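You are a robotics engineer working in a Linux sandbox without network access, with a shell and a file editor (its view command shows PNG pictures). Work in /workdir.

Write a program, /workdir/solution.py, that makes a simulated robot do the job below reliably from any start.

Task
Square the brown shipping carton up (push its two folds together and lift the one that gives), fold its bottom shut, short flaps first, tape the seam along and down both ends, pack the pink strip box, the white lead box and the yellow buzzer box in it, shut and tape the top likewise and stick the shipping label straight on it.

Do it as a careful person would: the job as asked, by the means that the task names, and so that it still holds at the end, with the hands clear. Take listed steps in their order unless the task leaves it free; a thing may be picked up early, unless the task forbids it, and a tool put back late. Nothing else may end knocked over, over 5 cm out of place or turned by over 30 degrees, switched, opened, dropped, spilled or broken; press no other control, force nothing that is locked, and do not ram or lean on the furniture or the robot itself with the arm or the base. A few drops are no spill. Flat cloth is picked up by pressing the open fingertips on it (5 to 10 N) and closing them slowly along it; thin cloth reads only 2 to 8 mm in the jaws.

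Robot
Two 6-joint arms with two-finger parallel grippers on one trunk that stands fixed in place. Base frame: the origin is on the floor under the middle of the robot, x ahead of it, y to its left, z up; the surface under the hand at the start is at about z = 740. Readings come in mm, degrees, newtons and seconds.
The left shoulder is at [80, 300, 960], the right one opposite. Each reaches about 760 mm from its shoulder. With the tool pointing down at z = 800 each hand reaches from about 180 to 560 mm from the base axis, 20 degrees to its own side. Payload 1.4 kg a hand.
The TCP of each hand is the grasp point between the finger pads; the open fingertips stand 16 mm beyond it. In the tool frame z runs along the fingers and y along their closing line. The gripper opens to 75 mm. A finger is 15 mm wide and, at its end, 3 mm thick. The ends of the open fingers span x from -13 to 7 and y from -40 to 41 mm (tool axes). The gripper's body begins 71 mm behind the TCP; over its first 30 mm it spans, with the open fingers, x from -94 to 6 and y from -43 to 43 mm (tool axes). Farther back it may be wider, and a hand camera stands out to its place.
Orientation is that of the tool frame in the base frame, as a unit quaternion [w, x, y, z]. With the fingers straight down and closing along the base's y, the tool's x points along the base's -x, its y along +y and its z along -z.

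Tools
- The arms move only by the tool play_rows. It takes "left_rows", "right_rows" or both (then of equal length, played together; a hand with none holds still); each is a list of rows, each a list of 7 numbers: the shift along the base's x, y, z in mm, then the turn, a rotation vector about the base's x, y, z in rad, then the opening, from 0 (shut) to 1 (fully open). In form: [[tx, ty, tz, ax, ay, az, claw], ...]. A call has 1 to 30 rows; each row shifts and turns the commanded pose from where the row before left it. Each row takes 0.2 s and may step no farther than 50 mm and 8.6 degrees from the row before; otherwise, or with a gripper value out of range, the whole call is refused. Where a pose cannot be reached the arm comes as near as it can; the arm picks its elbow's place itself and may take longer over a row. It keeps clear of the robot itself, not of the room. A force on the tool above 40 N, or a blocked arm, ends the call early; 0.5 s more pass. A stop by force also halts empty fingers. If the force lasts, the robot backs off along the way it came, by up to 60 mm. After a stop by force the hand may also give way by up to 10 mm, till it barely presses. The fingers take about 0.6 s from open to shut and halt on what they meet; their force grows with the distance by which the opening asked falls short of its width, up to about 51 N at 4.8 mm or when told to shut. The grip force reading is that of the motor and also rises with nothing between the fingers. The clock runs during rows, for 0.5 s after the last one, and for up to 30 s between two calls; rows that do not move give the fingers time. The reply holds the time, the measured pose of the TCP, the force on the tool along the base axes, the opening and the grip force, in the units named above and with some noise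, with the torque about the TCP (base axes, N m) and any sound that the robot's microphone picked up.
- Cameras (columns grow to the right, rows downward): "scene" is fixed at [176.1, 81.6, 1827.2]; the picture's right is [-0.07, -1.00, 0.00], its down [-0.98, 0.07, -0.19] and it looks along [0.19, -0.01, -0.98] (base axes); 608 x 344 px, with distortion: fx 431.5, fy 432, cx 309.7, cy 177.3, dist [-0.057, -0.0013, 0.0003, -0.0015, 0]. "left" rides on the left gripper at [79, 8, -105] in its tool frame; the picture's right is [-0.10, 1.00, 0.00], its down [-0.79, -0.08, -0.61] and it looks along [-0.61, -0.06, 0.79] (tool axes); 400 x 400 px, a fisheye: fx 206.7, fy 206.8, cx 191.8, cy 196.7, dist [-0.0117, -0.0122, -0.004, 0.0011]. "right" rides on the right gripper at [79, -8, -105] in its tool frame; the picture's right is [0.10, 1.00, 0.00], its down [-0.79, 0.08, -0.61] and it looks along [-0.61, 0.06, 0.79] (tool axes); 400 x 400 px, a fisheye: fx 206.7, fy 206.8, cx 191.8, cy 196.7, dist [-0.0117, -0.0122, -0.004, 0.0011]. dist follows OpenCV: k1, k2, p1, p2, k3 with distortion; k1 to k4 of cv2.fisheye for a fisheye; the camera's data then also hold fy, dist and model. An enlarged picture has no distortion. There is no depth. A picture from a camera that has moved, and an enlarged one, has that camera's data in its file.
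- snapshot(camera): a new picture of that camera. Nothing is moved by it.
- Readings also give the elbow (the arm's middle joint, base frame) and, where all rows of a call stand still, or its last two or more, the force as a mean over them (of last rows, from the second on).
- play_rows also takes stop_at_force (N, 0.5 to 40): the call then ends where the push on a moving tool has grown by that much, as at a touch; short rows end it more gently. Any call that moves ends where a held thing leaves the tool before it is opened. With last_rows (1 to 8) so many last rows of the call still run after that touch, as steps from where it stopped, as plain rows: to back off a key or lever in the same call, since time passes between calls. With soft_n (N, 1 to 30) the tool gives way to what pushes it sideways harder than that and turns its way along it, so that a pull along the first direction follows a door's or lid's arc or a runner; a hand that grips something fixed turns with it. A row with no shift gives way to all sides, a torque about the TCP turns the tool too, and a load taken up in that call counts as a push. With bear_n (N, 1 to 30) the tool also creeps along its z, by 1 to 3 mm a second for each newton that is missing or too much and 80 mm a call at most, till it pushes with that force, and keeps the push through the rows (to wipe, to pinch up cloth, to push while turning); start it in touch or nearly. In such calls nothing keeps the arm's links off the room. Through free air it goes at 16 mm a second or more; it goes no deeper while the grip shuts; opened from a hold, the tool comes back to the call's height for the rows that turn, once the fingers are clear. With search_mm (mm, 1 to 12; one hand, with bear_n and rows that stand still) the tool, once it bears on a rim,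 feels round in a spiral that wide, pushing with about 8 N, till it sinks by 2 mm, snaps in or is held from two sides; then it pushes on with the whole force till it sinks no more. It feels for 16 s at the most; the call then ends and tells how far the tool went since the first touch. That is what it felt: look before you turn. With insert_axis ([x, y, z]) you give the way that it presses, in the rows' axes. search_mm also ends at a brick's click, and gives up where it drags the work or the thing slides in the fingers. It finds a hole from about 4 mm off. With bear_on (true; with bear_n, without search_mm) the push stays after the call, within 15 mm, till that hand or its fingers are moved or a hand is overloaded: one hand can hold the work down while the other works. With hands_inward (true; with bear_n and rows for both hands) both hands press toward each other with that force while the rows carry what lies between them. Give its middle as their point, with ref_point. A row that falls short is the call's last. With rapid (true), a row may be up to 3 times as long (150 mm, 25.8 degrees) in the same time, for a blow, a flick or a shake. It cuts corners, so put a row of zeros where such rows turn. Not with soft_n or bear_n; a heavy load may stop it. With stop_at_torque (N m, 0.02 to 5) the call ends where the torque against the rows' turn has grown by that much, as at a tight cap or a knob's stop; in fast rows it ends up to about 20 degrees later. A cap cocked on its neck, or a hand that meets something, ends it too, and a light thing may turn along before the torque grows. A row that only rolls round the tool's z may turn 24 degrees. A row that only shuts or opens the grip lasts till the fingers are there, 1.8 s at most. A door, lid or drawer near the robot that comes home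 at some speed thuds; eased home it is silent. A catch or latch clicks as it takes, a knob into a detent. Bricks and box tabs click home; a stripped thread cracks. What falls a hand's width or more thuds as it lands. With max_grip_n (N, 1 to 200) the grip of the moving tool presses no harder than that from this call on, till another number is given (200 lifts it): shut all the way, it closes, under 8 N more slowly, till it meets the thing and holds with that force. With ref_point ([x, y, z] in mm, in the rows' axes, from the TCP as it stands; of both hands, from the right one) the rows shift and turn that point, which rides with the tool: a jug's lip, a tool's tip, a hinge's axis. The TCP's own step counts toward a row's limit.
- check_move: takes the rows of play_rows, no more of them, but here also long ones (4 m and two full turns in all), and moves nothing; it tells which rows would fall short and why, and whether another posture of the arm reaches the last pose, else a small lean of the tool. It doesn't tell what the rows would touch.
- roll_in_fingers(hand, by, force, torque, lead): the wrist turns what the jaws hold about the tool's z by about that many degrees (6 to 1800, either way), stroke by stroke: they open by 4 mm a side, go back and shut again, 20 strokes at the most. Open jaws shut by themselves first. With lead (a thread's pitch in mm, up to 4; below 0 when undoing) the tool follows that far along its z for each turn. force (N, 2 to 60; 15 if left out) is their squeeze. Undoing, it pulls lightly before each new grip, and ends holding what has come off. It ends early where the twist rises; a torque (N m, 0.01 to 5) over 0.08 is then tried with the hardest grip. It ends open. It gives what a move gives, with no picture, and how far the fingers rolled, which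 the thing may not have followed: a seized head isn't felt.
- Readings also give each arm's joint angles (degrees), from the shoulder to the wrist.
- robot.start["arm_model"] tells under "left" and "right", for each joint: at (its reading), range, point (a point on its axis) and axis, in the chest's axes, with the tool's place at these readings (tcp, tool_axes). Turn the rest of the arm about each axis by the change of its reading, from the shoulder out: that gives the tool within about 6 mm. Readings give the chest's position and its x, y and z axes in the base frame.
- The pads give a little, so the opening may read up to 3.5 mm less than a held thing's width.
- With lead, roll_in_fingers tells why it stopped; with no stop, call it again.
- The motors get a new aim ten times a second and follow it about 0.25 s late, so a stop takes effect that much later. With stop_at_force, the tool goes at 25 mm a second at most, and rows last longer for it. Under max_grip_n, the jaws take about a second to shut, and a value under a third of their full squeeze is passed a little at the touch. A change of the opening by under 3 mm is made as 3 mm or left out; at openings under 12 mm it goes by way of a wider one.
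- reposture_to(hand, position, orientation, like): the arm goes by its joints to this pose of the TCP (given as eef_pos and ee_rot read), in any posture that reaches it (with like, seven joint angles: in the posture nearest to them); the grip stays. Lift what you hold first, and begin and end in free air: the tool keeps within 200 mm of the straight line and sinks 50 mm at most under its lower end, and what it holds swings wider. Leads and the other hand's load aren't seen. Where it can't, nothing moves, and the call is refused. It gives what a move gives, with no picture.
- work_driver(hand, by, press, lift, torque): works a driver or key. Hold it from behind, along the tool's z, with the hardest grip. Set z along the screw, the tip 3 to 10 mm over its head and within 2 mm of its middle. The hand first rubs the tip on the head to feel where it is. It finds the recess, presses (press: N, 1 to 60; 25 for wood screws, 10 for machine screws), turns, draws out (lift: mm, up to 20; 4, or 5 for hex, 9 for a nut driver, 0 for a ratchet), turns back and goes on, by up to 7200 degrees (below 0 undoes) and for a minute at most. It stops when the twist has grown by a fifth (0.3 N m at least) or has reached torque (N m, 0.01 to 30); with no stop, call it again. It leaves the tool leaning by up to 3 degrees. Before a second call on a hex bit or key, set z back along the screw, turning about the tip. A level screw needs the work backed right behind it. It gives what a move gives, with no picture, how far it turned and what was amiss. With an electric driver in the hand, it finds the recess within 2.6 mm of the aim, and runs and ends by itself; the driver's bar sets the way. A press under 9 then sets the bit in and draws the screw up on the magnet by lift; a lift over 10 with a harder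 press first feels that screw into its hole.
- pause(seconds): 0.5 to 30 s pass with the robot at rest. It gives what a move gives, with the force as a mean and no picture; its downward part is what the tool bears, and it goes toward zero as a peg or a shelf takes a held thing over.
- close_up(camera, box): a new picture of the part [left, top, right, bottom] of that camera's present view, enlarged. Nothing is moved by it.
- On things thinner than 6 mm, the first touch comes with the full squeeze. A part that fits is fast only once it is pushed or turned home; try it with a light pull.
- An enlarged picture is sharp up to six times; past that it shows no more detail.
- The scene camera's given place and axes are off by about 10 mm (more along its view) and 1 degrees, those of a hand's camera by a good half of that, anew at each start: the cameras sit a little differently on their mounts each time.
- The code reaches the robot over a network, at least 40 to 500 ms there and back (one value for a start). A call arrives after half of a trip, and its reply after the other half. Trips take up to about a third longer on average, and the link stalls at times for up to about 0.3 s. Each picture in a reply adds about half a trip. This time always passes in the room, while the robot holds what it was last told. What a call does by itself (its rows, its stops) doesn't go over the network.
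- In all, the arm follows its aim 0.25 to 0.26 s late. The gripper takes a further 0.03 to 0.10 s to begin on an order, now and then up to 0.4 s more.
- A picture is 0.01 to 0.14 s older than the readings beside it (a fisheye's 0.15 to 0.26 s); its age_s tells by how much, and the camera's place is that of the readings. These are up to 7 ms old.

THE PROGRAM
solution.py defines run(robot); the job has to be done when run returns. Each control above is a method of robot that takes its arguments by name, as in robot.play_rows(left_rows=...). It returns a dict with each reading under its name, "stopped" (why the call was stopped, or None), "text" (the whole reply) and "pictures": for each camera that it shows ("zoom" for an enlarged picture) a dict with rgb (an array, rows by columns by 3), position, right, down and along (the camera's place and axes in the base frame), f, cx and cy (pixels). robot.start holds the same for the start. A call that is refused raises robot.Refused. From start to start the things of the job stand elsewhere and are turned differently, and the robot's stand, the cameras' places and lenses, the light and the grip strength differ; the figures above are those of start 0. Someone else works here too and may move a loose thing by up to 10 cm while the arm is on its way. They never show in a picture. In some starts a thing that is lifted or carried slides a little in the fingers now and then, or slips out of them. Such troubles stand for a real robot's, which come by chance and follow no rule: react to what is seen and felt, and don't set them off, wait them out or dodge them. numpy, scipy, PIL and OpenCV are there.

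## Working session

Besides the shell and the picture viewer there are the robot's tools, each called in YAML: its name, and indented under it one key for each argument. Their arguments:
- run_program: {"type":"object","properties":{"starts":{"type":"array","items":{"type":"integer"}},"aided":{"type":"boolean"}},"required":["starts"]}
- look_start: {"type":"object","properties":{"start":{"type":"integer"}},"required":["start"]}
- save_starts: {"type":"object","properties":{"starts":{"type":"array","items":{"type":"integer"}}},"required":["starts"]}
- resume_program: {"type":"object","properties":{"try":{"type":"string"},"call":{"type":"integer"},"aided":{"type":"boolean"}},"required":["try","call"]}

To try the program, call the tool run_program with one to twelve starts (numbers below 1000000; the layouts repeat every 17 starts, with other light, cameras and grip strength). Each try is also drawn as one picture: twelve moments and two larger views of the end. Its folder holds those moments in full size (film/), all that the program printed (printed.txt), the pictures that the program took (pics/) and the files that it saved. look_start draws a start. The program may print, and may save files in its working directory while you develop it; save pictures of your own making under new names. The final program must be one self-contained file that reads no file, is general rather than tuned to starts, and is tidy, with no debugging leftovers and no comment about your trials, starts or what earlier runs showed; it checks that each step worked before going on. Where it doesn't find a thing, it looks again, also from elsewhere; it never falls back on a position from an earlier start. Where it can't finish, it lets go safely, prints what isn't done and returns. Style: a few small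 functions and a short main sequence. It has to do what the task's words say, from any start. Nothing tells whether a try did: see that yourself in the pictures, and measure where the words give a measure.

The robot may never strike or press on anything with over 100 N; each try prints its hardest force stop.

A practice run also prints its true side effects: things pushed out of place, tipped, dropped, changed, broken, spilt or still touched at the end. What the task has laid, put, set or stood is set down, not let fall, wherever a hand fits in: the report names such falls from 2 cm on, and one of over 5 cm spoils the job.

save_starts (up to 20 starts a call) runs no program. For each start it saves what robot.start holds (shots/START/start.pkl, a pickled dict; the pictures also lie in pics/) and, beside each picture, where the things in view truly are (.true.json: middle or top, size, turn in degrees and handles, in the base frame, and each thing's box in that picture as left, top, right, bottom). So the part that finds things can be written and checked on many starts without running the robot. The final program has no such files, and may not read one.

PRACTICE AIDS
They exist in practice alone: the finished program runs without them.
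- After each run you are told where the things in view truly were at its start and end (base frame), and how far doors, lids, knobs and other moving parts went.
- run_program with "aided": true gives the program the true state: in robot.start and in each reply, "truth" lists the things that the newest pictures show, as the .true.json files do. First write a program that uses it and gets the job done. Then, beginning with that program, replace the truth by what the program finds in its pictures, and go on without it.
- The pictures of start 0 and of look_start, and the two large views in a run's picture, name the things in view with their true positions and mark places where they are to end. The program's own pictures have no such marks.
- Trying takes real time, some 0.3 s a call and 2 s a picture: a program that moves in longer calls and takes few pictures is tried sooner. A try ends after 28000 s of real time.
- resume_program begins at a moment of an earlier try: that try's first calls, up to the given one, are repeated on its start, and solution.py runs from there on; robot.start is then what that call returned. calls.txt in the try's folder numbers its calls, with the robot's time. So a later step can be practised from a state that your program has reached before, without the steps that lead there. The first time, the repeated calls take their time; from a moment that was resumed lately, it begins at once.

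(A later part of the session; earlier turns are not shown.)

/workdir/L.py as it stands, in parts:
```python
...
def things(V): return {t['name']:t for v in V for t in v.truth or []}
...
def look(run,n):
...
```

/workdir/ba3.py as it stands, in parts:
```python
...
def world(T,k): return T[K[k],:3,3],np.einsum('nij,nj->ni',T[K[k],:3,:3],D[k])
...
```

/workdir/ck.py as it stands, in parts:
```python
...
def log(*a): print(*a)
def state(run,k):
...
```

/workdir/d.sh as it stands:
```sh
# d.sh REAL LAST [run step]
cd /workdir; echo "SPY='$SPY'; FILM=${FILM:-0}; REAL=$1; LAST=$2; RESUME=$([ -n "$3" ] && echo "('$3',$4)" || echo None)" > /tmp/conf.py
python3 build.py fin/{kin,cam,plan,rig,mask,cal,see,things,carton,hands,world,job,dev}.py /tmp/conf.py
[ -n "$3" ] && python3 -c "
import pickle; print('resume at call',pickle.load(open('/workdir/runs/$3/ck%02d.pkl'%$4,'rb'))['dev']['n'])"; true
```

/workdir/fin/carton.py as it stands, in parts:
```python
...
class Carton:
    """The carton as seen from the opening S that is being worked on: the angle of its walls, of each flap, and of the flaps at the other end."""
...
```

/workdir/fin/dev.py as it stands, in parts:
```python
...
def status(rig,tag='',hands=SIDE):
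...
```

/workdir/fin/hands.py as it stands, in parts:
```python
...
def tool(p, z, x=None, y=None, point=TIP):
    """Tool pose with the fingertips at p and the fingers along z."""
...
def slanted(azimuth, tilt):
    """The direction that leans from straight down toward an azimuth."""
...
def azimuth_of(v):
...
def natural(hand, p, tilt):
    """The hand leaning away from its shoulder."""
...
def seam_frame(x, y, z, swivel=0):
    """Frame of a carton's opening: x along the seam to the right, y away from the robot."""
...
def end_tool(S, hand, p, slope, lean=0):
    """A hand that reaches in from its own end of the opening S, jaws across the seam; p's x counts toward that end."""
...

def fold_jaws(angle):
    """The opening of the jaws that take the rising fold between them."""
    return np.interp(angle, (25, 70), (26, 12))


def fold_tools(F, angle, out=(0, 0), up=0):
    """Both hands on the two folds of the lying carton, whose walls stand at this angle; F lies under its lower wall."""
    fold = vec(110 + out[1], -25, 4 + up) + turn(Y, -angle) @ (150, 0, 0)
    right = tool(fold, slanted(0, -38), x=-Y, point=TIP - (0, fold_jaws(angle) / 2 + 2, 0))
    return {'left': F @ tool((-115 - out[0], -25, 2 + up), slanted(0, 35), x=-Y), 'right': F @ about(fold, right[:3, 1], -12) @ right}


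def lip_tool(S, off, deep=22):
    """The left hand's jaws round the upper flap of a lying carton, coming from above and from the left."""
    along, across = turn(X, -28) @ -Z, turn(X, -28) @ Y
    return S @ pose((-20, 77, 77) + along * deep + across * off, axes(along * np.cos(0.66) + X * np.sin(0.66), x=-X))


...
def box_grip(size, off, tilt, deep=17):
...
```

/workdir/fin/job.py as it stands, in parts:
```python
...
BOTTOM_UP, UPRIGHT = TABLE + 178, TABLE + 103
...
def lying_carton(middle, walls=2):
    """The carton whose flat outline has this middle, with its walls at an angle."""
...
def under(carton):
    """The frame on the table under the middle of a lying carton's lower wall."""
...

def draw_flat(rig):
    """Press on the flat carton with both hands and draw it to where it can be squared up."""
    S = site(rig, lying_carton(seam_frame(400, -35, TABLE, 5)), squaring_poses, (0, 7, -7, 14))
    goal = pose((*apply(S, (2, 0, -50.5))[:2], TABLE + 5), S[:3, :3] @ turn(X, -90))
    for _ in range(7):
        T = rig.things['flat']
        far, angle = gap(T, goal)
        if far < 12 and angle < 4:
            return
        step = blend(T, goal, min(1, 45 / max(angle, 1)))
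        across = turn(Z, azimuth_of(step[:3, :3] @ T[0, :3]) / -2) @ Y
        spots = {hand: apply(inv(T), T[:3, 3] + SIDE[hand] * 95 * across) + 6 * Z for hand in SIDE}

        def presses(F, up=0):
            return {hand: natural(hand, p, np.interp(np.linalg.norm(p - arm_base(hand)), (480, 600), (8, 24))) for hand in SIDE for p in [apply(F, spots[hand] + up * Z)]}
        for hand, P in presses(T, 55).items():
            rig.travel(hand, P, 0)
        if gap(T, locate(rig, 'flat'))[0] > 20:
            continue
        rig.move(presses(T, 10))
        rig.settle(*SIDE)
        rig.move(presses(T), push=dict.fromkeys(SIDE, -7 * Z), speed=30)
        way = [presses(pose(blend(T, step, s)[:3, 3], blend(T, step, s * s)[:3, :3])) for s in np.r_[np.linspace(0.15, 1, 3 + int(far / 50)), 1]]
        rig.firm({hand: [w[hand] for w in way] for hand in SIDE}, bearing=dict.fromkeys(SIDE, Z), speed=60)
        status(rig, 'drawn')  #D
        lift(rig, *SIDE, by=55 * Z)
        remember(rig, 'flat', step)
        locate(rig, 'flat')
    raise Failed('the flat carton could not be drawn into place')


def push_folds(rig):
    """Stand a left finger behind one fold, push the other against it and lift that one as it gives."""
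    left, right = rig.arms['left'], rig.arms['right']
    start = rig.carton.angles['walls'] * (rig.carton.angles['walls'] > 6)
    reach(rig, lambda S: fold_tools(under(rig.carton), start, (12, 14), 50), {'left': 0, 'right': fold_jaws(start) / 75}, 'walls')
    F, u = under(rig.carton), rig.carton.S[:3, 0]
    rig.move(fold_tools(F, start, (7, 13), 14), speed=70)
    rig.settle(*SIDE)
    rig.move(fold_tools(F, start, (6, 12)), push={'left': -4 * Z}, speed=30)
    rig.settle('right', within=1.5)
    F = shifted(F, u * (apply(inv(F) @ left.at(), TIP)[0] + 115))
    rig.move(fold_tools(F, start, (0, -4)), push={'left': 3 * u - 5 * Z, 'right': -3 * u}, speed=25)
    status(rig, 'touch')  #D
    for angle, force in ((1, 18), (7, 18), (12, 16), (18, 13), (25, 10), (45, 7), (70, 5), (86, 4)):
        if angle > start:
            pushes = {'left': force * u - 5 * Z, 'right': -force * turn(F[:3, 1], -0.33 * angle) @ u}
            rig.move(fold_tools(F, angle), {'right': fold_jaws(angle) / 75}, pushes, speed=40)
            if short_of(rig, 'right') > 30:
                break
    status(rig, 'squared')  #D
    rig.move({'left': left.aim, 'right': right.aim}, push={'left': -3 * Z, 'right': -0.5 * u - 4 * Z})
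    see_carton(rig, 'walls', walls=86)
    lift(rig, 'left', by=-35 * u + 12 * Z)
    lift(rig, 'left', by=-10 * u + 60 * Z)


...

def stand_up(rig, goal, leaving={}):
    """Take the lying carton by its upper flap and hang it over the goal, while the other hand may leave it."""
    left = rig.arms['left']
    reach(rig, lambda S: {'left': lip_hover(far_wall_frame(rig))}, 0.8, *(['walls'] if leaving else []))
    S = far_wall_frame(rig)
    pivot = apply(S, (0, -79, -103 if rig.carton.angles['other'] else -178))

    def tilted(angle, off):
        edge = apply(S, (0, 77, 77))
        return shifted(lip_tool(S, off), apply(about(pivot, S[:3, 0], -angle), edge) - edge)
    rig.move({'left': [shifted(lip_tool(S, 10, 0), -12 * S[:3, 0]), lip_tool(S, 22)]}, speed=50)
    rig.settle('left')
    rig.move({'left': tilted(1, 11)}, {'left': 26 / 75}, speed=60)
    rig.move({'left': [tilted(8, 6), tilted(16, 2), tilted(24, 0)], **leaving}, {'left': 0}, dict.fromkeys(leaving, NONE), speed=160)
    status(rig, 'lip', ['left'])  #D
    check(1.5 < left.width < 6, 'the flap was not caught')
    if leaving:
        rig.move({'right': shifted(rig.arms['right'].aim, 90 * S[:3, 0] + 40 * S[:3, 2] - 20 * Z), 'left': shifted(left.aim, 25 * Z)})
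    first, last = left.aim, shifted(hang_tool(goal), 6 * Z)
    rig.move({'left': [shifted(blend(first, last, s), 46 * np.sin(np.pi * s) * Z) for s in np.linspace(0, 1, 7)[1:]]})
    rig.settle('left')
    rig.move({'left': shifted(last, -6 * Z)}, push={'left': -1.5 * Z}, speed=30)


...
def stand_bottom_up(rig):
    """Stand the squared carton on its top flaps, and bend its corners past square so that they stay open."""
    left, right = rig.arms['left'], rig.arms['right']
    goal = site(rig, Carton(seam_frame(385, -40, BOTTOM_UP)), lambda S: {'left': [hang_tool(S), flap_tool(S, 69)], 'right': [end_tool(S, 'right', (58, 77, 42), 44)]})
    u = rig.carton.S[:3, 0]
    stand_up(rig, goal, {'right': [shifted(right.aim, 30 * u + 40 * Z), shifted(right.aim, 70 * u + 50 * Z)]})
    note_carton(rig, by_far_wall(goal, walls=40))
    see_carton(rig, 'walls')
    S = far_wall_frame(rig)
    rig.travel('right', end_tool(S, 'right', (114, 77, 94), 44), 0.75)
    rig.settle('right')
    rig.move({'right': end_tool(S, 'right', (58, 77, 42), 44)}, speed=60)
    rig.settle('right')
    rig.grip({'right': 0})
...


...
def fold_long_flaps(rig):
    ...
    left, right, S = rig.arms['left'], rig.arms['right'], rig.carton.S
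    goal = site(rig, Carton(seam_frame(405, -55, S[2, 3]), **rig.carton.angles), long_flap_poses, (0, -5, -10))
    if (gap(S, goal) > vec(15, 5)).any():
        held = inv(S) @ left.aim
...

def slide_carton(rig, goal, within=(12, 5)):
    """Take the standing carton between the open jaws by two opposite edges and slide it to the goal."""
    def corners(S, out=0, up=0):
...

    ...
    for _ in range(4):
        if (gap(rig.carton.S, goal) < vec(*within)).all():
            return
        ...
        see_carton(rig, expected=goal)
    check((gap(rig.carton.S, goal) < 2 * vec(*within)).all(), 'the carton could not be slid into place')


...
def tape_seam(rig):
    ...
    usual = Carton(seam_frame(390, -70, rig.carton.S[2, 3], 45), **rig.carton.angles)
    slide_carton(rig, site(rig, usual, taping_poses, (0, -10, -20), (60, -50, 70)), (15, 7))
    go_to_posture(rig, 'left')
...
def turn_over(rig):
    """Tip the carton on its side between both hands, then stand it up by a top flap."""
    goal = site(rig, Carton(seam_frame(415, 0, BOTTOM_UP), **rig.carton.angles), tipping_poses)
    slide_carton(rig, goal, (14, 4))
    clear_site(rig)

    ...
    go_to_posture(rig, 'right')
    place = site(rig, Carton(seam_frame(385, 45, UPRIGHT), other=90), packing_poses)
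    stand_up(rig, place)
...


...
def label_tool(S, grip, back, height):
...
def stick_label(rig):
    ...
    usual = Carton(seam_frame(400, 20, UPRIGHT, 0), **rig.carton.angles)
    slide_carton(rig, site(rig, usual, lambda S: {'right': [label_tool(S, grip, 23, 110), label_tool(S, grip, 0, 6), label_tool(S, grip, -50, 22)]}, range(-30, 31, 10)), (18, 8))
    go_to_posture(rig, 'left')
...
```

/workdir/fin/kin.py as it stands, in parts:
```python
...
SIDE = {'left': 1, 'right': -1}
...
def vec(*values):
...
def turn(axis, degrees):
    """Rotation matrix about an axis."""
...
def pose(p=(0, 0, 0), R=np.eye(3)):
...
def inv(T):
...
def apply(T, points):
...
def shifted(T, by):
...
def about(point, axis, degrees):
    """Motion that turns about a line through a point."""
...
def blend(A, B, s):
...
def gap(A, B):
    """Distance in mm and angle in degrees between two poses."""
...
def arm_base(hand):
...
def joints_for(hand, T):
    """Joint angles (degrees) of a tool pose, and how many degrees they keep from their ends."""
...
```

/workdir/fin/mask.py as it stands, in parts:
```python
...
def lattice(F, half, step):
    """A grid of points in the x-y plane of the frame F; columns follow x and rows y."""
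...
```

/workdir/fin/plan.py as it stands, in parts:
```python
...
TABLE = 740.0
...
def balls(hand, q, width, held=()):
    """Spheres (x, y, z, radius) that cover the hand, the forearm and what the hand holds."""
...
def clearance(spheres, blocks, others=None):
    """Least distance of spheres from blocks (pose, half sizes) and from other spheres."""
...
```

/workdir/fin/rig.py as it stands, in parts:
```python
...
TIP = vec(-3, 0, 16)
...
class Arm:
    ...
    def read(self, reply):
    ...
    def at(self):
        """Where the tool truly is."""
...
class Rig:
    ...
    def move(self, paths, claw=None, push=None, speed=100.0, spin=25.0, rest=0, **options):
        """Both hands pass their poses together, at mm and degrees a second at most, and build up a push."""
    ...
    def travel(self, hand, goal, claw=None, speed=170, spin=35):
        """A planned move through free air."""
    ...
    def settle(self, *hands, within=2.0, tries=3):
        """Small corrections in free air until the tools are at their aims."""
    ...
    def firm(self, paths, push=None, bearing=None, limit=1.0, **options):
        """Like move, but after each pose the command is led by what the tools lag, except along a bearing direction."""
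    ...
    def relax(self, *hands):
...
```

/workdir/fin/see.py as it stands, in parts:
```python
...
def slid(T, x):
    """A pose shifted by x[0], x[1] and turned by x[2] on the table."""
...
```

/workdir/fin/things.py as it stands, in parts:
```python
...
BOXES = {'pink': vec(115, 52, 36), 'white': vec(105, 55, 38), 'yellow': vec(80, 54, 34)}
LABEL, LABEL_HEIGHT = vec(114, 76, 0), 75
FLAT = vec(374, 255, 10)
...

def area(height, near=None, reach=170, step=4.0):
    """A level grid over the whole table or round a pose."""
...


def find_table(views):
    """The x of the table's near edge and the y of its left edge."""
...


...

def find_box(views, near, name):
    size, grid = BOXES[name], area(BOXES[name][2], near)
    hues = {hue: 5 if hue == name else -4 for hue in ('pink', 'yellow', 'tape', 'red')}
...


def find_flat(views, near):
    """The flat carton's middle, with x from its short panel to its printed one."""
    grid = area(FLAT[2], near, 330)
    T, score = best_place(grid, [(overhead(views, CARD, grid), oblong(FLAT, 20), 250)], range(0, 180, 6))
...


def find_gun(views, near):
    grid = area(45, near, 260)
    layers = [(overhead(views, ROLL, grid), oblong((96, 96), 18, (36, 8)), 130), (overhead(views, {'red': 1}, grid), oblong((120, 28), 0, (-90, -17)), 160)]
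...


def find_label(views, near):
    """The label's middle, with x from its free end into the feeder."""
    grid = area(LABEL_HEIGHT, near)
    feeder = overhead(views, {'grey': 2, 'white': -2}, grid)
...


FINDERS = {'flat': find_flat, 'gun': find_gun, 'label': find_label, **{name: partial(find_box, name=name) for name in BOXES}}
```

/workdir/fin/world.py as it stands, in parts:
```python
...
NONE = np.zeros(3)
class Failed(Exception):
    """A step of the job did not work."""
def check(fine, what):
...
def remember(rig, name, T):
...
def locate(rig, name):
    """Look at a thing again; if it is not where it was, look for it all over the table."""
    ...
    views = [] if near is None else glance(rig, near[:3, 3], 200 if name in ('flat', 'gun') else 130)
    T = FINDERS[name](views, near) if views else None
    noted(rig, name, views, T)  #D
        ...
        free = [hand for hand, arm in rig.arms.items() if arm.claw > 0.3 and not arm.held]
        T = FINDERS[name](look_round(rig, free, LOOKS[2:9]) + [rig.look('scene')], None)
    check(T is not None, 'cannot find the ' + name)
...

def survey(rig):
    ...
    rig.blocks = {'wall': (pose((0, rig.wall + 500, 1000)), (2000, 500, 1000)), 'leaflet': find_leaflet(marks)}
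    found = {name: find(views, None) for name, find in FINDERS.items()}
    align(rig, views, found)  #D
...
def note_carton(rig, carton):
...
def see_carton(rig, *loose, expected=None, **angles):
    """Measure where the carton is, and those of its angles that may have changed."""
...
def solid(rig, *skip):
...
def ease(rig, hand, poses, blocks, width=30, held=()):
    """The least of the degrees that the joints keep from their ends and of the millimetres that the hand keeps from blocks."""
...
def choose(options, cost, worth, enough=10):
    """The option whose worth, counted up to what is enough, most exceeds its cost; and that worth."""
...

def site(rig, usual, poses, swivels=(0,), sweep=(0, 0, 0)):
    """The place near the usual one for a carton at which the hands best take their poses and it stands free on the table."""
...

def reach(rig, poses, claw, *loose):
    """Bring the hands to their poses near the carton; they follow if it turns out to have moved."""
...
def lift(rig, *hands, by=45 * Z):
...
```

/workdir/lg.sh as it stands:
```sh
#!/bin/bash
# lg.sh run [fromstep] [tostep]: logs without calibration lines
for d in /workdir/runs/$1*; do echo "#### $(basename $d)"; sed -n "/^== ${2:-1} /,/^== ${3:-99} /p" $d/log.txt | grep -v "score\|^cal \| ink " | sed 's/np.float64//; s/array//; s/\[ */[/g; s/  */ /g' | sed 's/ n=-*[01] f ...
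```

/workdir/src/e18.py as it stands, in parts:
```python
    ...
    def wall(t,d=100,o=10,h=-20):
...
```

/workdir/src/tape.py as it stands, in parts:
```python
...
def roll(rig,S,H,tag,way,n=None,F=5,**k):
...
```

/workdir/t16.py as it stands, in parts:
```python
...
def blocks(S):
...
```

```bash
cd /workdir; python3 - <<'EOF'
s=open('fin/hands.py').read()
a=s.index('def fold_jaws'); b=s.index('def lip_tool')
s=s[:a]+'''def fold_tools(F, angle, out=(0, 0), up=0):
    """Both hands on the two folds of the lying carton, whose walls stand at this angle; F lies under its lower wall."""
    astride = np.interp(angle, (45, 86), (0, 1))
    fold = vec(111 + out[1] - 7 * astride, -25, 7 + up + 5 * astride) + turn(Y, -angle) @ (150, 0, 0)
    right = tool(fold, slanted(0, -30 - angle / 8), x=-Y, point=TIP + (0, 9, 0))
    return {'left': F @ tool((-115 - out[0], -25, 2 + up), slanted(0, 35), x=-Y), 'right': F @ about(fold, right[:3, 1], -10) @ right}


'''+s[b:]
open('fin/hands.py','w').write(s)
s=open('fin/job.py').read()
a=s.index('def push_folds'); b=s.index('def stand_up')
s=s[:a]+'''def span(rig):
    return np.linalg.norm(np.subtract(*(apply(arm.at(), TIP) for arm in rig.arms.values())))


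def push_folds(rig, effort):
    """Stand a left finger behind one fold, push the other against it and lift that one as it gives."""
    start = rig.carton.angles['walls'] * (rig.carton.angles['walls'] > 6)
    reach(rig, lambda S: fold_tools(under(rig.carton), start, (12, 14), 50), {'left': 0, 'right': 0.16}, 'walls')
    F, u = under(rig.carton), rig.carton.S[:3, 0]

    def push_to(angle, force):
        rig.move(fold_tools(F, angle), push={'left': force * u - 5 * Z, 'right': -force * turn(F[:3, 1], -0.33 * angle) @ u}, speed=40)
    rig.move(fold_tools(F, start, (7, 11), 14), speed=70)
    rig.settle(*SIDE)
    rig.move(fold_tools(F, start, (6, 10)), push={'left': -4 * Z, 'right': -1.5 * Z * (start == 0)}, speed=30)
    F = shifted(F, u * (apply(inv(F) @ rig.arms['left'].at(), TIP)[0] + 115))
    rig.move(fold_tools(F, start, (0, -4)), push={'left': 3 * u - 5 * Z, 'right': -4 * u - Z}, speed=25)
    status(rig, 'touch')  #D
    flat = span(rig)
    for angle, force in ((1, effort), (7, effort), (12, effort - 2), (18, 13), (25, 10), (45, 7), (70, 5), (86, 4)):
        if angle > start:
            push_to(angle, force)
            log('    span', angle, '%.0f' % (flat - span(rig)))  #D
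        if angle == 45 and start == 0 and flat - span(rig) < 12:
            push_to(20, 3)
            push_to(4, 1)
            break
    status(rig, 'squared')  #D
    rig.move({hand: arm.aim for hand, arm in rig.arms.items()}, push={'left': -3 * Z, 'right': -0.5 * u - 4 * Z})
    lift(rig, 'left', by=-35 * u + 12 * Z)
    lift(rig, 'left', by=-10 * u + 60 * Z)
    see_carton(rig, 'walls', walls=min(angle, 86) if angle > 45 else 2)


def square_up(rig):
    """Square the lying carton; the right hand ends holding its walls upright."""
    note_carton(rig, lying_carton(rig.things.pop('flat')))
    del rig.blocks['flat']
    for effort in (20, 24, 27, 27):
        push_folds(rig, effort)
        if rig.carton.angles['walls'] > 70:
            return
        lift(rig, 'right', by=30 * rig.carton.S[:3, 0] + 50 * Z)
        see_carton(rig, 'walls')
    raise Failed('the carton did not square up')


'''+s[b:]
s=s.replace("walls=min(angle, 86) if angle > 45 else 2)","walls=86 if angle > 45 else 2)")
open('fin/job.py','w').write(s)
EOF
cat > q3.py <<'EOF'
exec(open('ck.py').read())
rig=state('103_start1',1)
print({k:(T[:3,3],azimuth_of(T[:3,0]).round()) for k,T in rig.things.items()})
B=rig.things['pink']
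for flip in (0,180):
  for tilt in (0,-20,20):
    g=pose(R=turn(Z,flip))@box_grip(BOXES['pink'],0,tilt); q,m=joints_for('left',B@g); s=balls('left',q,75); print(flip,tilt,q,m.round(),{k:(round(c),int(np.argmin([clearance(x[None],[b]) for x in s]))) for k,b in rig.blocks.items() for c in [clearance(s,[b])] if c<15 and k!='pink'})
EOF
python3 q3.py; grep -h "flat\|drawn" runs/103_start0/log.txt | cut -c1-120 | grep -v score | head -14
```

```text
{'flat': (array([422., -52., 745.]), np.float64(-86.0)), 'gun': (array([ 534., -468.,  769.]), np.float64(-0.0)), 'label': (array([ 534., -285.,  815.]), np.float64(5.0)), 'pink': (array([ 93., 396., 758.]), np.float64(15.0)), 'white': (array([403., 389., 759.]), np.float64(71.0)), 'yellow': (array([523., 279., 757.]), np.float64(89.0))}
0 0 [  95.  -23.  175.   28.    0. -100.] 0.0 {}
0 -20 [  61.   -7.  165.   35.   14. -135.] -17.0 {}
0 20 [133.  -1. 173.  17. -18. -61.] 2.0 {}
180 0 [ 56.  -8. 167.  21.   0.  41.] 8.0 {}
180 -20 [ 84. -26. 175.  24. -19.  68.] -0.0 {}
180 20 [ 43.  16. 152.  30.   9.  27.] 23.0 {}
edge 230 wall 640 flat [397.  -4.] -89 err [ 1.  -0.2] -0.2|gun [ 525. -406.] -12 err [0.2 3.7] 0.7|label [ 601. -248.] 
== 2 draw_flat call 113 t144
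   #3 t150 flat [398.  -3.] -90 err [2.1 0.9] -0.7 ['s', 'l', 'r']
   drawn t159 l at [393.1  95.3 764.6] err [ 7.7  6.8 -1.8] 2.2deg F [3.6 0.8 5.2] w 0.0
   drawn t159 r at [ 382.  -107.6  766.6] err [-22.3  -1.6   0.2] 5.4deg F [-7.6 -1.2 11.4] w 0.0
   #4 t161 flat [396.  -6.] -85 err [ 0.6 -1.1] -1.1 ['s', 'l', 'r']
   #5 t165 flat [396.  -3.] -85 err [0.6 2.2] -0.9 ['s', 'l', 'r']
   drawn t173 l at [390.2  93.1 764.4] err [ 1.4  4.4 -2. ] 0.8deg F [1.8 2.  5.8] w 0.0
   drawn t173 r at [ 380.5 -111.2  767.3] err [-20.4  -5.    0.9] 4.7deg F [-5.1  0.2 11.6] w 0.0
   #6 t175 flat [395.  -8.] -83 err [ 1.4 -0.4] -0.7 ['s', 'l', 'r']
   #7 t179 flat [395.  -7.] -83 err [1.6 1.3] -0.7 ['s', 'l', 'r']
   drawn t187 l at [393.   89.3 765.3] err [ 2.2  0.5 -1.1] 0.4deg F [ 3.8 -1.   5.4] w 0.0
   drawn t187 r at [ 382.9 -110.2  767.2] err [-16.1  -3.8   0.7] 4.2deg F [-5.1 -1.4 10.7] w 0.0
   #8 t189 flat [395.  -8.] -83 err [2.4 0.4] -0.5 ['s', 'l', 'r']
```

```bash
cd /workdir; grep "score" runs/103_start1/log.txt | head -6 | tr '\n' ' '; grep "score" runs/100_start1/log.txt | head -6 | tr '\n' ' '; grep -h "^edge" runs/103_start1/log.txt | cut -c1-330; python3 - <<'EOF'
s=open('fin/world.py').read()
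a=s.index('def site'); b=s.index('def reach(')
s=s[:a]+'''def site(rig, usual, poses, swivels=(0,), sweep=NONE):
    """The place near the usual one at which a carton stands free and the hands best take their poses; and a test for places that will do."""
    blocks = solid(rig, 'carton', 'flat', *BOXES)

    def worth(S):
        rim = np.vstack([a + (np.roll(a, 1, 0) - a) * s for a in Carton(S, **usual.angles).corners() for s in (0, 0.5)])
        room = clearance(np.c_[np.vstack([rim, rim + sweep]), np.zeros(2 * len(rim))], blocks[1:])
        return min(room - 4, rim[:, 0].mean() - rig.edge - 70, *(ease(rig, hand, own, blocks) for hand, own in poses(S).items()))
    changes = itertools.product(range(-80, 41, 10), range(-60, 41, 20), swivels)
    change, value = choose(changes, lambda c: 0.05 * np.linalg.norm(vec(*c) * (1, 1, 2)), lambda c: worth(slid(usual.S, c)))
    log('site', change, 'worth %.0f' % value)  #D
    goal = slid(usual.S, change)
    return goal, lambda S: (gap(S, goal) < vec(9, 3)).all() or (gap(S, goal) < vec(32, 9)).all() and worth(S) > value - 6


'''+s[b:]
s=s.replace("T = FINDERS[name](views, near) if views else None","T = FINDERS[name](views, near, rig.edge) if views else None")
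s=s.replace("[rig.look('scene')], None)","[rig.look('scene')], None, rig.edge)").replace("find(views, None) for","find(views, None, rig.edge) for")
open('fin/world.py','w').write(s)
s=open('fin/things.py').read()
a=s.index('def area'); b=s.index('def find_table')
s=s[:a]+'''def area(height, near, edge, reach=170, step=4.0):
    """A level grid round a pose, or over the whole table, which begins at x = edge."""
    if near is None:
        return lattice(pose((edge + 340, -70, TABLE + height)), (380, 720), step)
    return lattice(pose((*near[:2, 3], TABLE + height)), (reach, reach), step)


'''+s[b:]
s=s.replace("def find_box(views, near, name)","def find_box(views, near, edge, name)").replace("area(BOXES[name][2], near)","area(BOXES[name][2], near, edge)")
s=s.replace("def find_flat(views, near)","def find_flat(views, near, edge)").replace("area(FLAT[2], near, 330)","area(FLAT[2], near, edge - 60, 330)")
s=s.replace("def find_gun(views, near)","def find_gun(views, near, edge)").replace("area(45, near, 260)","area(45, near, edge - 60, 260)")
s=s.replace("def find_label(views, near)","def find_label(views, near, edge)").replace("area(LABEL_HEIGHT, near)","area(LABEL_HEIGHT, near, edge)")
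open('fin/things.py','w').write(s)
s=open('fin/job.py').read()
a=s.index('def draw_flat'); b=s.index('def span')
s=s[:a]+'''def draw_flat(rig):
    """Press on the flat carton with both hands and draw it to where it can be squared up."""
    S, will_do = site(rig, lying_carton(seam_frame(400, -35, TABLE, 5)), squaring_poses, (0, 7, -7, 14))
    goal = pose((*apply(S, (2, 0, -50.5))[:2], TABLE + 5), S[:3, :3] @ turn(X, -90))
    for _ in range(7):
        T = rig.things['flat']
        if will_do(lying_carton(T).S):
            return
        far, angle = gap(T, goal)
        step = blend(T, goal, min(1, 45 / max(angle, 1)))
        across = turn(Z, azimuth_of(step[:3, :3] @ T[0, :3]) / -2) @ Y
        spots = {hand: apply(inv(T), T[:3, 3] + SIDE[hand] * 95 * across) + 6 * Z for hand in SIDE}

        def presses(F, up=0):
            return {hand: natural(hand, p, np.interp(np.linalg.norm(p - arm_base(hand)), (480, 600), (5, 24))) for hand in SIDE for p in [apply(F, spots[hand] + up * Z)]}
        for hand, P in presses(T, 55).items():
            rig.travel(hand, P, 0)
        if gap(T, locate(rig, 'flat'))[0] > 20:
            continue
        rig.move(presses(T, 10))
        rig.settle(*SIDE)
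        rig.move(presses(T), push=dict.fromkeys(SIDE, -6 * Z), speed=30)
        for s in np.r_[np.linspace(0.15, 1, 3 + int(far / 50)), 1]:
            goals = presses(pose(blend(T, step, s)[:3, 3], blend(T, step, s * s)[:3, :3]))
            ahead = {hand: (apply(P, TIP) - apply(rig.arms[hand].at(), TIP)) * (1, 1, 0) for hand, P in goals.items()}
            pushes = {hand: 3.5 * way / max(8, np.linalg.norm(way)) - 6 * Z for hand, way in ahead.items()}
            rig.firm({hand: [P] for hand, P in goals.items()}, pushes, dict.fromkeys(SIDE, Z), speed=60)
        status(rig, 'drawn')  #D
        rig.relax(*SIDE)
        rig.move({hand: arm.at() for hand, arm in rig.arms.items()}, push=dict.fromkeys(SIDE, NONE))
        lift(rig, *SIDE, by=55 * Z)
        remember(rig, 'flat', step)
        locate(rig, 'flat')
    raise Failed('the flat carton could not be drawn into place')


'''+s[b:]
s=s.replace("'right': [end_tool(S, 'right', (58, 77, 42), 44)]})","'right': [end_tool(S, 'right', (58, 77, 42), 44)]})[0]")
s=s.replace("""    goal = site(rig, Carton(seam_frame(405, -55, S[2, 3]), **rig.carton.angles), long_flap_poses, (0, -5, -10))
    if (gap(S, goal) > vec(15, 5)).any():""","""    goal, will_do = site(rig, Carton(seam_frame(405, -55, S[2, 3]), **rig.carton.angles), long_flap_poses, (0, -5, -10))
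    if not will_do(S):""")
s=s.replace("def slide_carton(rig, goal, within=(12, 5)):","def slide_carton(rig, goal, will_do):").replace("if (gap(rig.carton.S, goal) < vec(*within)).all():","if will_do(rig.carton.S):")
s=s.replace("check((gap(rig.carton.S, goal) < 2 * vec(*within)).all(), 'the carton could not be slid into place')","check((gap(rig.carton.S, goal) < vec(35, 10)).all(), 'the carton could not be slid into place')")
s=s.replace("slide_carton(rig, site(rig, usual, taping_poses, (0, -10, -20), (60, -50, 70)), (15, 7))","slide_carton(rig, *site(rig, usual, taping_poses, (0, -10, -20), (60, -50, 70)))")
s=s.replace("""    goal = site(rig, Carton(seam_frame(415, 0, BOTTOM_UP), **rig.carton.angles), tipping_poses)
    slide_carton(rig, goal, (14, 4))""","""    goal, will_do = site(rig, Carton(seam_frame(415, 0, BOTTOM_UP), **rig.carton.angles), tipping_poses)
    slide_carton(rig, goal, will_do)""")
s=s.replace("other=90), packing_poses)","other=90), packing_poses)[0]")
s=s.replace("slide_carton(rig, site(rig, usual, lambda S: {'right': [label_tool(S, grip, 23, 110), label_tool(S, grip, 0, 6), label_tool(S, grip, -50, 22)]}, range(-30, 31, 10)), (18, 8))",
"slide_carton(rig, *site(rig, usual, lambda S: {'right': [label_tool(S, grip, 23, 110), label_tool(S, grip, 0, 6), label_tool(S, grip, -50, 22)]}, range(-30, 31, 10)))")
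open('fin/job.py','w').write(s)
EOF
python3 dry.py 0 16 | tail -3; bash d.sh 0 99
```

```text
    flat score 1.52     gun score 1.95     label score 2.53     pink score 2.32     white score 1.97     yellow score 2.01     flat score 1.51     gun score 1.96     label score 2.54     pink score 2.33     white score 1.97     yellow score 2.02 edge 290 wall 610 flat [422. -52.] -86 err [ 0.4 -0.8] -0.1|gun [ 534. -468.] -0 err [0.1 1.5] 0.2|label [ 534. -285.] 5 err [-0.4  1. ] 0.6|pink [ 93. 396.] 15 err [-316.3  170.4] 84.0|white [403. 389.] 71 err [ 1.4 -0.7] -0.8|yellow [523. 279.] 89 err [-1.4 -1. ] -1.3
label grip (0, 30) 10
site (0, 0, 0) worth 10
end t 780 calls 404
```

run_program:
  starts: [0,1,7]
  aided: true

```text
start 0: the program ran to its end; ended at 223 s after 194 calls; force stops 2, the hardest at 54 N; side effects: none; picture: runs/104_start0/film.png
truly, at the start (base frame, mm): pink strip box middle [420.0, 270.0, 758.0], turned 171.0 degrees; brown shipping carton inside top [348.0, 84.0, 818.0], turned -87.0 degrees; white lead box middle [317.0, 406.0, 759.0], turned -175.0 degrees; yellow buzzer box middle [477.0, 471.0, 757.0], turned 65.0 degrees; shipping label middle [613.0, -229.0, 815.0], turned -101.0 degrees; brown shipping carton back bottom flap middle [311.0, -68.0, 751.0], turned to 0.0 degrees (shut 90.0, open 0.0); brown shipping carton front bottom flap middle [303.0, 81.0, 742.0], turned to 0.0 degrees (shut 90.0, open 0.0); brown shipping carton left bottom flap middle [306.0, 117.0, 748.0], turned to 0.0 degrees (shut 90.0, open 0.0); brown shipping carton back wall middle [400.0, -64.0, 751.0], turned to 178.0 degrees (shut 90.0, open 0.0); brown shipping carton left wall middle [390.0, 121.0, 748.0], turned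 to 2.0 degrees (shut 90.0, open 0.0); brown shipping carton back top flap middle [489.0, -59.0, 751.0], turned to 0.0 degrees (shut 90.0, open 0.0); brown shipping carton front top flap middle [481.0, 91.0, 742.0], turned to 0.0 degrees (shut 90.0, open 0.0); brown shipping carton left top flap middle [475.0, 126.0, 748.0], turned to 0.0 degrees (shut 90.0, open 0.0)
truly, at the end (base frame, mm): brown shipping carton middle [449.0, 186.0, 742.0], turned -104.0 degrees; pink strip box middle [462.0, 372.0, 758.0], turned -177.0 degrees; brown shipping carton inside top [406.0, 197.0, 818.0], turned -104.0 degrees; white lead box middle [317.0, 406.0, 759.0], turned -175.0 degrees; yellow buzzer box middle [477.0, 471.0, 757.0], turned 65.0 degrees; shipping label middle [613.0, -229.0, 815.0], turned -101.0 degrees; brown shipping carton back wall middle [413.0, 41.0, 764.0], turned to 173.1 degrees (shut 90.0, open 0.0); brown shipping carton back bottom flap middle [327.0, 63.0, 763.0], turned to 0.5 degrees (shut 90.0, open 0.0); brown shipping carton right wall middle [404.0, 7.0, 751.0], turned to 6.9 degrees (shut 90.0, open 0.0); brown shipping carton right bottom flap middle [322.0, 28.0, 751.0], turned to -0.1 degrees (shut 90.0, open 0.0); brown shipping carton back top flap middle [499.0, 20.0, 764.0], turned to 0.0 degrees (shut 90.0, open 0.0); brown shipping carton right top flap middle [486.0, -14.0, 751.0], turned to 0.1 degrees (shut 90.0, open 0.0); brown shipping carton front bottom flap middle [363.0, 208.0, 742.0], turned to 1.0 degrees (shut 90.0, open 0.0); brown shipping carton left wall middle [458.0, 220.0, 755.0], turned to 6.9 degrees (shut 90.0, open 0.0); brown shipping carton left bottom flap middle [376.0, 241.0, 755.0], turned to -0.8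 degrees (shut 90.0, open 0.0); brown shipping carton front top flap middle [535.0, 164.0, 742.0], turned to 0.1 degrees (shut 90.0, open 0.0)
truly, parts that move: brown shipping carton back bottom flap turns from 90 (shut) to 0 (open) degrees: 0 at the start, 0 to 1.1 on the way, 0.5 at the end; brown shipping carton front bottom flap turns from 90 (shut) to 0 (open) degrees: 0 at the start, 0 to 1.1 on the way, 1 at the end; brown shipping carton left bottom flap turns from 90 (shut) to 0 (open) degrees: 0 at the start, -0.8 to 0 on the way, -0.8 at the end; brown shipping carton back wall turns from 90 (shut) to 0 (open) degrees: 178 at the start, 91.5 to 178 on the way, 173.1 at the end; brown shipping carton left wall turns from 90 (shut) to 0 (open) degrees: 2 at the start, 2 to 88.5 on the way, 6.9 at the end; brown shipping carton back top flap turns from 90 (shut) to 0 (open) degrees: 0 at the start, 0 to 0 on the way, 0 at the end; brown shipping carton front top flap turns from 90 (shut) to 0 (open) degrees: 0 at the start, 0 to 1.1 on the way, 0.1 at the end; brown shipping carton left top flap turns from 90 (shut) to 0 (open) degrees: 0 at the start, 0 to 0 on the way, 0 at the end

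start 1: the program ran to its end; ended at 260 s after 222 calls; force stops 0; side effects: ship carton back bottom is still touched; picture: runs/104_start1/film.png
truly, at the start (base frame, mm): pink strip box middle [407.0, 228.0, 758.0], turned -69.0 degrees; brown shipping carton inside top [370.0, 24.0, 818.0], turned -85.0 degrees; white lead box middle [398.0, 392.0, 759.0], turned -108.0 degrees; yellow buzzer box middle [522.0, 283.0, 757.0], turned -89.0 degrees; shipping label middle [536.0, -283.0, 815.0], turned -85.0 degrees; brown shipping carton back bottom flap middle [338.0, -129.0, 751.0], turned to 0.0 degrees (shut 90.0, open 0.0); brown shipping carton left bottom flap middle [327.0, 56.0, 748.0], turned to 0.0 degrees (shut 90.0, open 0.0); brown shipping carton left wall middle [412.0, 63.0, 748.0], turned to 2.0 degrees (shut 90.0, open 0.0); brown shipping carton front bottom flap middle [326.0, 21.0, 742.0], turned to 0.0 degrees (shut 90.0, open 0.0); brown shipping carton back wall middle [426.0, -122.0, 751.0], turned to 178.0 degrees (shut 90.0, open 0.0); brown shipping carton left top flap middle [496.0, 69.0, 748.0], turned to 0.0 degrees (shut 90.0, open 0.0); brown shipping carton front top flap middle [503.0, 35.0, 742.0], turned to 0.0 degrees (shut 90.0, open 0.0); brown shipping carton back top flap middle [515.0, -115.0, 751.0], turned to 0.0 degrees (shut 90.0, open 0.0); label feeder middle [562.0, -281.0, 777.0], turned -85.0 degrees
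truly, at the end (base frame, mm): brown shipping carton middle [483.0, 81.0, 857.0], turned -89.0 degrees; pink strip box middle [351.0, 491.0, 758.0], turned 0.0 degrees; brown shipping carton inside top [538.0, 81.0, 927.0], turned -89.0 degrees; white lead box middle [398.0, 392.0, 759.0], turned -108.0 degrees; yellow buzzer box middle [512.0, 403.0, 757.0], turned 1.0 degrees; shipping label middle [536.0, -283.0, 815.0], turned -85.0 degrees; brown shipping carton right bottom flap middle [457.0, -106.0, 935.0], turned to 0.3 degrees (shut 90.0, open 0.0); brown shipping carton back bottom flap middle [471.0, -71.0, 944.0], turned to -15.4 degrees (shut 90.0, open 0.0); brown shipping carton front bottom flap middle [450.0, 79.0, 940.0], turned to 0.4 degrees (shut 90.0, open 0.0); brown shipping carton right wall middle [489.0, -105.0, 856.0], turned to 2.0 degrees (shut 90.0, open 0.0); brown shipping carton back wall middle [494.0, -69.0, 859.0], turned to 178.0 degrees (shut 90.0, open 0.0); brown shipping carton left bottom flap middle [457.0, 114.0, 939.0], turned to -0.0 degrees (shut 90.0, open 0.0); brown shipping carton left wall middle [488.0, 116.0, 860.0], turned to 2.0 degrees (shut 90.0, open 0.0); brown shipping carton right top flap middle [521.0, -103.0, 778.0], turned to 0.5 degrees (shut 90.0, open 0.0); brown shipping carton back top flap middle [528.0, -68.0, 777.0], turned to -0.7 degrees (shut 90.0, open 0.0); label feeder middle [562.0, -281.0, 777.0], turned -85.0 degrees
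truly, parts that move: brown shipping carton back bottom flap turns from 90 (shut) to 0 (open) degrees: 0 at the start, -16.6 to 1 on the way, -15.4 at the end; brown shipping carton left bottom flap turns from 90 (shut) to 0 (open) degrees: 0 at the start, 0 to 0.1 on the way, -0 at the end; brown shipping carton left wall turns from 90 (shut) to 0 (open) degrees: 2 at the start, 2 to 88.2 on the way, 2 at the end; brown shipping carton front bottom flap turns from 90 (shut) to 0 (open) degrees: 0 at the start, 0 to 1.2 on the way, 0.4 at the end; brown shipping carton back wall turns from 90 (shut) to 0 (open) degrees: 178 at the start, 91.8 to 178 on the way, 178 at the end; brown shipping carton left top flap turns from 90 (shut) to 0 (open) degrees: 0 at the start, 0 to 0 on the way, 0 at the end; brown shipping carton front top flap turns from 90 (shut) to 0 (open) degrees: 0 at the start, 0 to 4.1 on the way, 3.4 at the end; brown shipping carton back top flap turns from 90 (shut) to 0 (open) degrees: 0 at the start, -0.7 to 0 on the way, -0.7 at the end

start 7: the program ran to its end; ended at 319 s after 221 calls; force stops 0; side effects: none; picture: runs/104_start7/film.png
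truly, at the start (base frame, mm): brown shipping carton middle [300.0, 84.0, 742.0], turned -70.0 degrees; pink strip box middle [428.0, 331.0, 758.0], turned -49.0 degrees; brown shipping carton inside top [259.0, 68.0, 818.0], turned -70.0 degrees; white lead box middle [260.0, 283.0, 759.0], turned -154.0 degrees; yellow buzzer box middle [570.0, -63.0, 757.0], turned -151.0 degrees; shipping label middle [524.0, -335.0, 815.0], turned -85.0 degrees; brown shipping carton left top flap middle [368.0, 146.0, 748.0], turned to 0.0 degrees (shut 90.0, open 0.0); brown shipping carton left wall middle [288.0, 116.0, 748.0], turned to 2.0 degrees (shut 90.0, open 0.0); brown shipping carton front top flap middle [384.0, 114.0, 742.0], turned to 0.0 degrees (shut 90.0, open 0.0); red tape gun middle [381.0, -492.0, 769.0], turned 3.0 degrees; brown shipping carton left bottom flap middle [209.0, 87.0, 748.0], turned to 0.0 degrees (shut 90.0, open 0.0); brown shipping carton front bottom flap middle [217.0, 53.0, 742.0], turned to 0.0 degrees (shut 90.0, open 0.0); brown shipping carton back top flap middle [436.0, -26.0, 751.0], turned to 0.0 degrees (shut 90.0, open 0.0); brown shipping carton back wall middle [353.0, -57.0, 751.0], turned to 178.0 degrees (shut 90.0, open 0.0); label feeder middle [550.0, -333.0, 777.0], turned -85.0 degrees; brown shipping carton back bottom flap middle [269.0, -88.0, 751.0], turned to 0.0 degrees (shut 90.0, open 0.0)
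truly, at the end (base frame, mm): brown shipping carton middle [300.0, 84.0, 742.0], turned -70.0 degrees; pink strip box middle [422.0, 398.0, 758.0], turned -1.0 degrees; brown shipping carton inside top [258.0, 68.0, 818.0], turned -70.0 degrees; white lead box middle [243.0, 364.0, 759.0], turned -148.0 degrees; yellow buzzer box middle [569.0, 399.0, 757.0], turned -101.0 degrees; shipping label middle [524.0, -335.0, 815.0], turned -85.0 degrees; red tape gun middle [381.0, -492.0, 769.0], turned 3.0 degrees; brown shipping carton left top flap middle [368.0, 146.0, 748.0], turned to 0.0 degrees (shut 90.0, open 0.0); brown shipping carton front top flap middle [384.0, 115.0, 742.0], turned to 0.0 degrees (shut 90.0, open 0.0); label feeder middle [550.0, -333.0, 777.0], turned -85.0 degrees; brown shipping carton right bottom flap middle [285.0, -119.0, 744.0], turned to -0.0 degrees (shut 90.0, open 0.0); brown shipping carton back bottom flap middle [269.0, -88.0, 751.0], turned to 0.0 degrees (shut 90.0, open 0.0); brown shipping carton left wall middle [288.0, 117.0, 748.0], turned to 2.0 degrees (shut 90.0, open 0.0); brown shipping carton right wall middle [365.0, -90.0, 744.0], turned to 2.0 degrees (shut 90.0, open 0.0); brown shipping carton back wall middle [353.0, -57.0, 751.0], turned to 178.0 degrees (shut 90.0, open 0.0); leaflet middle [737.0, -23.0, 873.0], turned -91.0 degrees
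truly, parts that move: brown shipping carton left top flap turns from 90 (shut) to 0 (open) degrees: 0 at the start, 0 to 0 on the way, 0 at the end; brown shipping carton left wall turns from 90 (shut) to 0 (open) degrees: 2 at the start, 2 to 2 on the way, 2 at the end; brown shipping carton front top flap turns from 90 (shut) to 0 (open) degrees: 0 at the start, 0 to 0 on the way, 0 at the end; brown shipping carton left bottom flap turns from 90 (shut) to 0 (open) degrees: 0 at the start, 0 to 0 on the way, 0 at the end; brown shipping carton front bottom flap turns from 90 (shut) to 0 (open) degrees: 0 at the start, 0 to 0 on the way, 0 at the end; brown shipping carton back top flap turns from 90 (shut) to 0 (open) degrees: 0 at the start, 0 to 0.4 on the way, 0.4 at the end; brown shipping carton back wall turns from 90 (shut) to 0 (open) degrees: 178 at the start, 178 to 178 on the way, 178 at the end; brown shipping carton back bottom flap turns from 90 (shut) to 0 (open) degrees: 0 at the start, 0 to 0 on the way, 0 at the end
```

```bash
cd /workdir; W=150 ./lg.sh 104_start0 2 | sed ':a;N;s/\n span/ span/;ba'; W=150 ./lg.sh 104_start1 3 | grep -v span; W=150 ./lg.sh 104_start7 1 | head -30
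```

```text
#### 104_start0
== 2 draw_flat call 119 t149
site (0, 20, 7) worth 10
 #4 t156 flat [398. -4.] -90 err [1.9 -0.5] -0.8 ['s', 'l', 'r']
 drawn t165 l at [384.5 90. 765.2] err [-1.9 1.9 -1.4] 0.8deg F [1.1 -1.3 6.9] w 0.0
 drawn t165 r at [406.5 -104.3 767.8] err [1.6 1.2 1.2] 0.5deg F [-1.9 -4. 7.2] w 0.0
 #5 t168 flat [397. -6.] -81 err [1.9 -0.7] -0.8 ['s', 'l', 'r']
== 3 square_up call 140 t168
 #6 t176 slr [345.4 -12.6 746.2] yaw 9.7 tip 0 w=2 | guess off [1.1 0.3] -1
 touch t183 l at [325.6 198. 753.9] err [-6.4 -0.9 -1.2] 0.9deg F [-0.8 0.5 6.9] w 0.0
 touch t183 r at [393.3 -187.9 758.8] err [-2.8 4.6 3.2] 1.0deg F [1.7 -2.8 0.9] w 11.8 span 1 -3 span 7 -1 span 12 2 span 18 6 span 25 11 span 45 30 span 70 68 span 86 100
 squared t196 l at [325. 196.3 754.2] err [-7. -2.6 -0.9] 1.0deg F [-1.2 2.3 6.3] w 0.0
 squared t196 r at [368.1 -48.7 904.6] err [-4.3 4.5 -2.7] 2.2deg F [0.1 -1.8 -0.8] w 12.0
 #7 t200 slr [339.4 95.2 853. ] yaw 5.9 tip 16 w=80 | guess off [-5.9 -38.4] 4
== 4 stand_bottom_up call 170 t200
site (0, 0, 0) worth 10
UNREACHABLE left [239.6 109.1 913.5] (([-76.4, -30.3, 175.1, -26.9, 37.5, 54.1]), (-0.07274336497746958))
 #8 t210 slr [381.8 123. 784.4] yaw -15.5 tip 0 w=33 | guess off [-42.3 -30. ] 21
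UNREACHABLE left [280. 108.5 847.5] (([-40.9, 30.5, 183.1, -101.1, -14.8, 78. ]), (-13.103333526404839))
 #9 t216 slr [382.5 120.7 764.2] yaw -17.5 tip 0 w=16 | guess off [-2.3 -16.2] 2
UNREACHABLE left [279.2 117.7 806.9] (([-35.7, 66.5, 179.5, -132.6, -21.3, 80.9]), (-44.57128670376218))
STOP stopped in row 5 (left hand): the force on the tool passed its limit at 54 N (the readings are from after the stop) (hand on the robot's body); t
 #10 t219 slr [382.5 120.5 764. ] yaw -17.5 tip 0 w=16 | guess off [-0.5 -1.5] 0
UNREACHABLE left [301.4 103.9 794.8] (([-35.1, 58.8, 173.4, -118.6, -21.9, 81.2]), (-30.56730163760558))
STOP ["left hand out of reach, approached as far as the arm can: row 1 (row 1: the arm would meet the robot's body; short by 10.0 mm and 2.0 degrees)"
UNREACHABLE left [319.4 85.5 789.9] (([-36.5, 53.8, 168.1, -108.5, -20.6, 80.6]), (-20.53503177496897))
STOP stopped in row 3 (left hand): the force on the tool passed its limit at 40 N (the readings are from after the stop) (hand on the robot's body); t
UNREACHABLE left [331.8 84.3 809. ] (([-34.9, 38.8, 168. , -91.3, -21.8, 81.7]), (-3.2620347269867125))
 lip t223 l at [400.5 55.8 882.1] err [7.1 -6.5 16.2] 3.7deg F [-0.6 -0.2 -2.8] w 0.0
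FAILED the flap was not caught call 194
#### 104_start1
== 3 square_up call 152 t187
 #7 t193 slr [351.3 -37.2 746.2] yaw 5.2 tip 0 w=2 | guess off [-5.5 2.1] -2
 touch t199 l at [356.5 177.5 752.6] err [1.9 1. -2.5] 1.3deg F [0.8 0.1 5.2] w 0.0
 touch t199 r at [383.4 -217.4 756.4] err [-4.2 1.3 0.7] 0.7deg F [2.9 -4.8 0.5] w 11.8
 squared t211 l at [355.5 175.8 752.3] err [0.9 -0.6 -2.8] 1.1deg F [0. 2.3 4.9] w 0.0
 squared t211 r at [369.4 -73.6 905.4] err [-5.5 4.6 -1.9] 1.8deg F [0.3 -2.5 -1.3] w 11.8
 #8 t216 slr [346.7 74. 854.7] yaw 1.3 tip 16 w=79 | guess off [-1.8 -40.4] 4
== 4 stand_bottom_up call 179 t216
site (0, 0, 0) worth 10
 #9 t226 slr [395.4 105.2 782.5] yaw -20.9 tip 0 w=31 | guess off [-48.8 -33.3] 22
UNREACHABLE left [292.2 98.4 843.3] (([-35.3, 27.7, 179. , -92.6, -24.8, 82.6]), (-4.557848062571281))
 #10 t231 slr [395.1 103.5 773.9] yaw -22.0 tip 0 w=24 | guess off [-3. -17.3] 1
UNREACHABLE left [293.4 112.7 826.6] (([-29.4, 41.1, 179.1, -104.5, -31.3, 86. ]), (-16.450387864422822))
STOP ["left hand out of reach, approached as far as the arm can: row 4 (row 4: the arm would meet the robot's body; short by 10.0 mm and 2.0 degrees)"
 #11 t234 slr [384.9 103.4 765. ] yaw -24.0 tip 0 w=16 | guess off [9.8 -0.8] 2
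UNREACHABLE left [302.1 94.6 797.4] (([-31.6, 52.8, 172.2, -109.4, -31. , 85.8]), (-21.36747942012323))
STOP ["left hand out of reach, approached as far as the arm can: row 1 (row 1: the arm would meet the robot's body; short by 14.0 mm and 2.0 degrees)"
UNREACHABLE left [317.8 74.6 792.4] (([-34.3, 49.9, 166.9, -101.8, -28.6, 84.5]), (-13.77039250569797))
STOP ["left hand out of reach, approached as far as the arm can: row 4 (row 4: the arm would meet the robot's body; short by 8.0 mm and 0.0 degrees)"]
 lip t238 l at [399.7 32. 879.1] err [11. -11.1 10.6] 4.3deg F [-1.2 -0.3 -2.6] w 2.2
 #12 t248 slr [475.4 2.2 907.2] yaw 1.6 tip 19 w=2 n=0 f=-12 l=-0 r=0 legs [-0. 3. 0. 0.] | guess off [-63.6 15.3] -2
UNREACHABLE right [502.3 -199.4 1021.4] (([2.2, 48.5, 29.2, 101.8, 44. , -89.3]), (-13.758389287028379))
UNREACHABLE right [502.1 -191.4 1014. ] (([3.2, 45.8, 36.1, 96.6, 44. , -87.8]), (-8.62460173664364))
 handover t260 l at [470.3 -28.8 988. ] err [8.3 -8.8 15. ] 3.6deg F [2.1 -1.5 6.8] w 2.5
 handover t260 r at [494.7 -144. 969.7] err [-6. -0.6 0.3] 1.7deg F [-2.2 -0.4 0.9] w 0.0
FAILED the carton was not handed over call 222
#### 104_start7
== 1 clear_site call 88 t122
parking pink (0, 0, 0, 0) 10 (420, 400, 180) 10
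 #1 t147 pink [421. 333.] 132 err [0.5 0.3] 0.3 ['s', 'l']
 grip t156 l at [423.2 335. 775.2] err [3.9 -0.1 0.2] 0.8deg F [-4. -0.1 1. ] w 51.2
 #2 t168 pink [415. 400.] -0 err [0.7 0.2] 0.5 ['s', 'l']
parking white (180, 0, 10, 0) 10 (260, 400, 0) 10
 #3 t174 white [254. 284.] 26 err [0.9 0.3] -0.1 ['s', 'l']
 grip t186 l at [249.7 283.8 776.2] err [-4.1 0.2 -1.1] 0.6deg F [2.2 0.7 -0.8] w 0.0
 #4 t191 white None ['s', 'l']
parking yellow (0, 0, 30, -12) 10 (560, 400, 80) 10
 #5 t272 yellow [564. -59.] 29 err [-1.5 1.4] -0.3 ['s', 'l']
 grip t281 l at [555.5 -58.4 762.7] err [-3.7 3.4 -9.6] 1.4deg F [6.2 -6.5 -2.1] w 74.9
 #6 t285 yellow [564. -59.] 29 err [-1.4 1.5] -0.3 ['s', 'l']
parking yellow (0, 0, 30, -12) 10 (560, 400, 80) 10
 #7 t292 yellow [564. -59.] 29 err [-1.6 1.9] 0.1 ['s', 'l']
 grip t302 l at [559.7 -61. 773.1] err [0.6 0.3 0.8] 0.2deg F [2.3 -3.1 -0.4] w 55.8
 #8 t319 yellow [562. 400.] 80 err [0.5 -1. ] 0.3 ['s', 'l']
parking white (0, -20, -60, 12) -56 (640, 355, 240) -7
FAILED no free place for the boxes call 221
```

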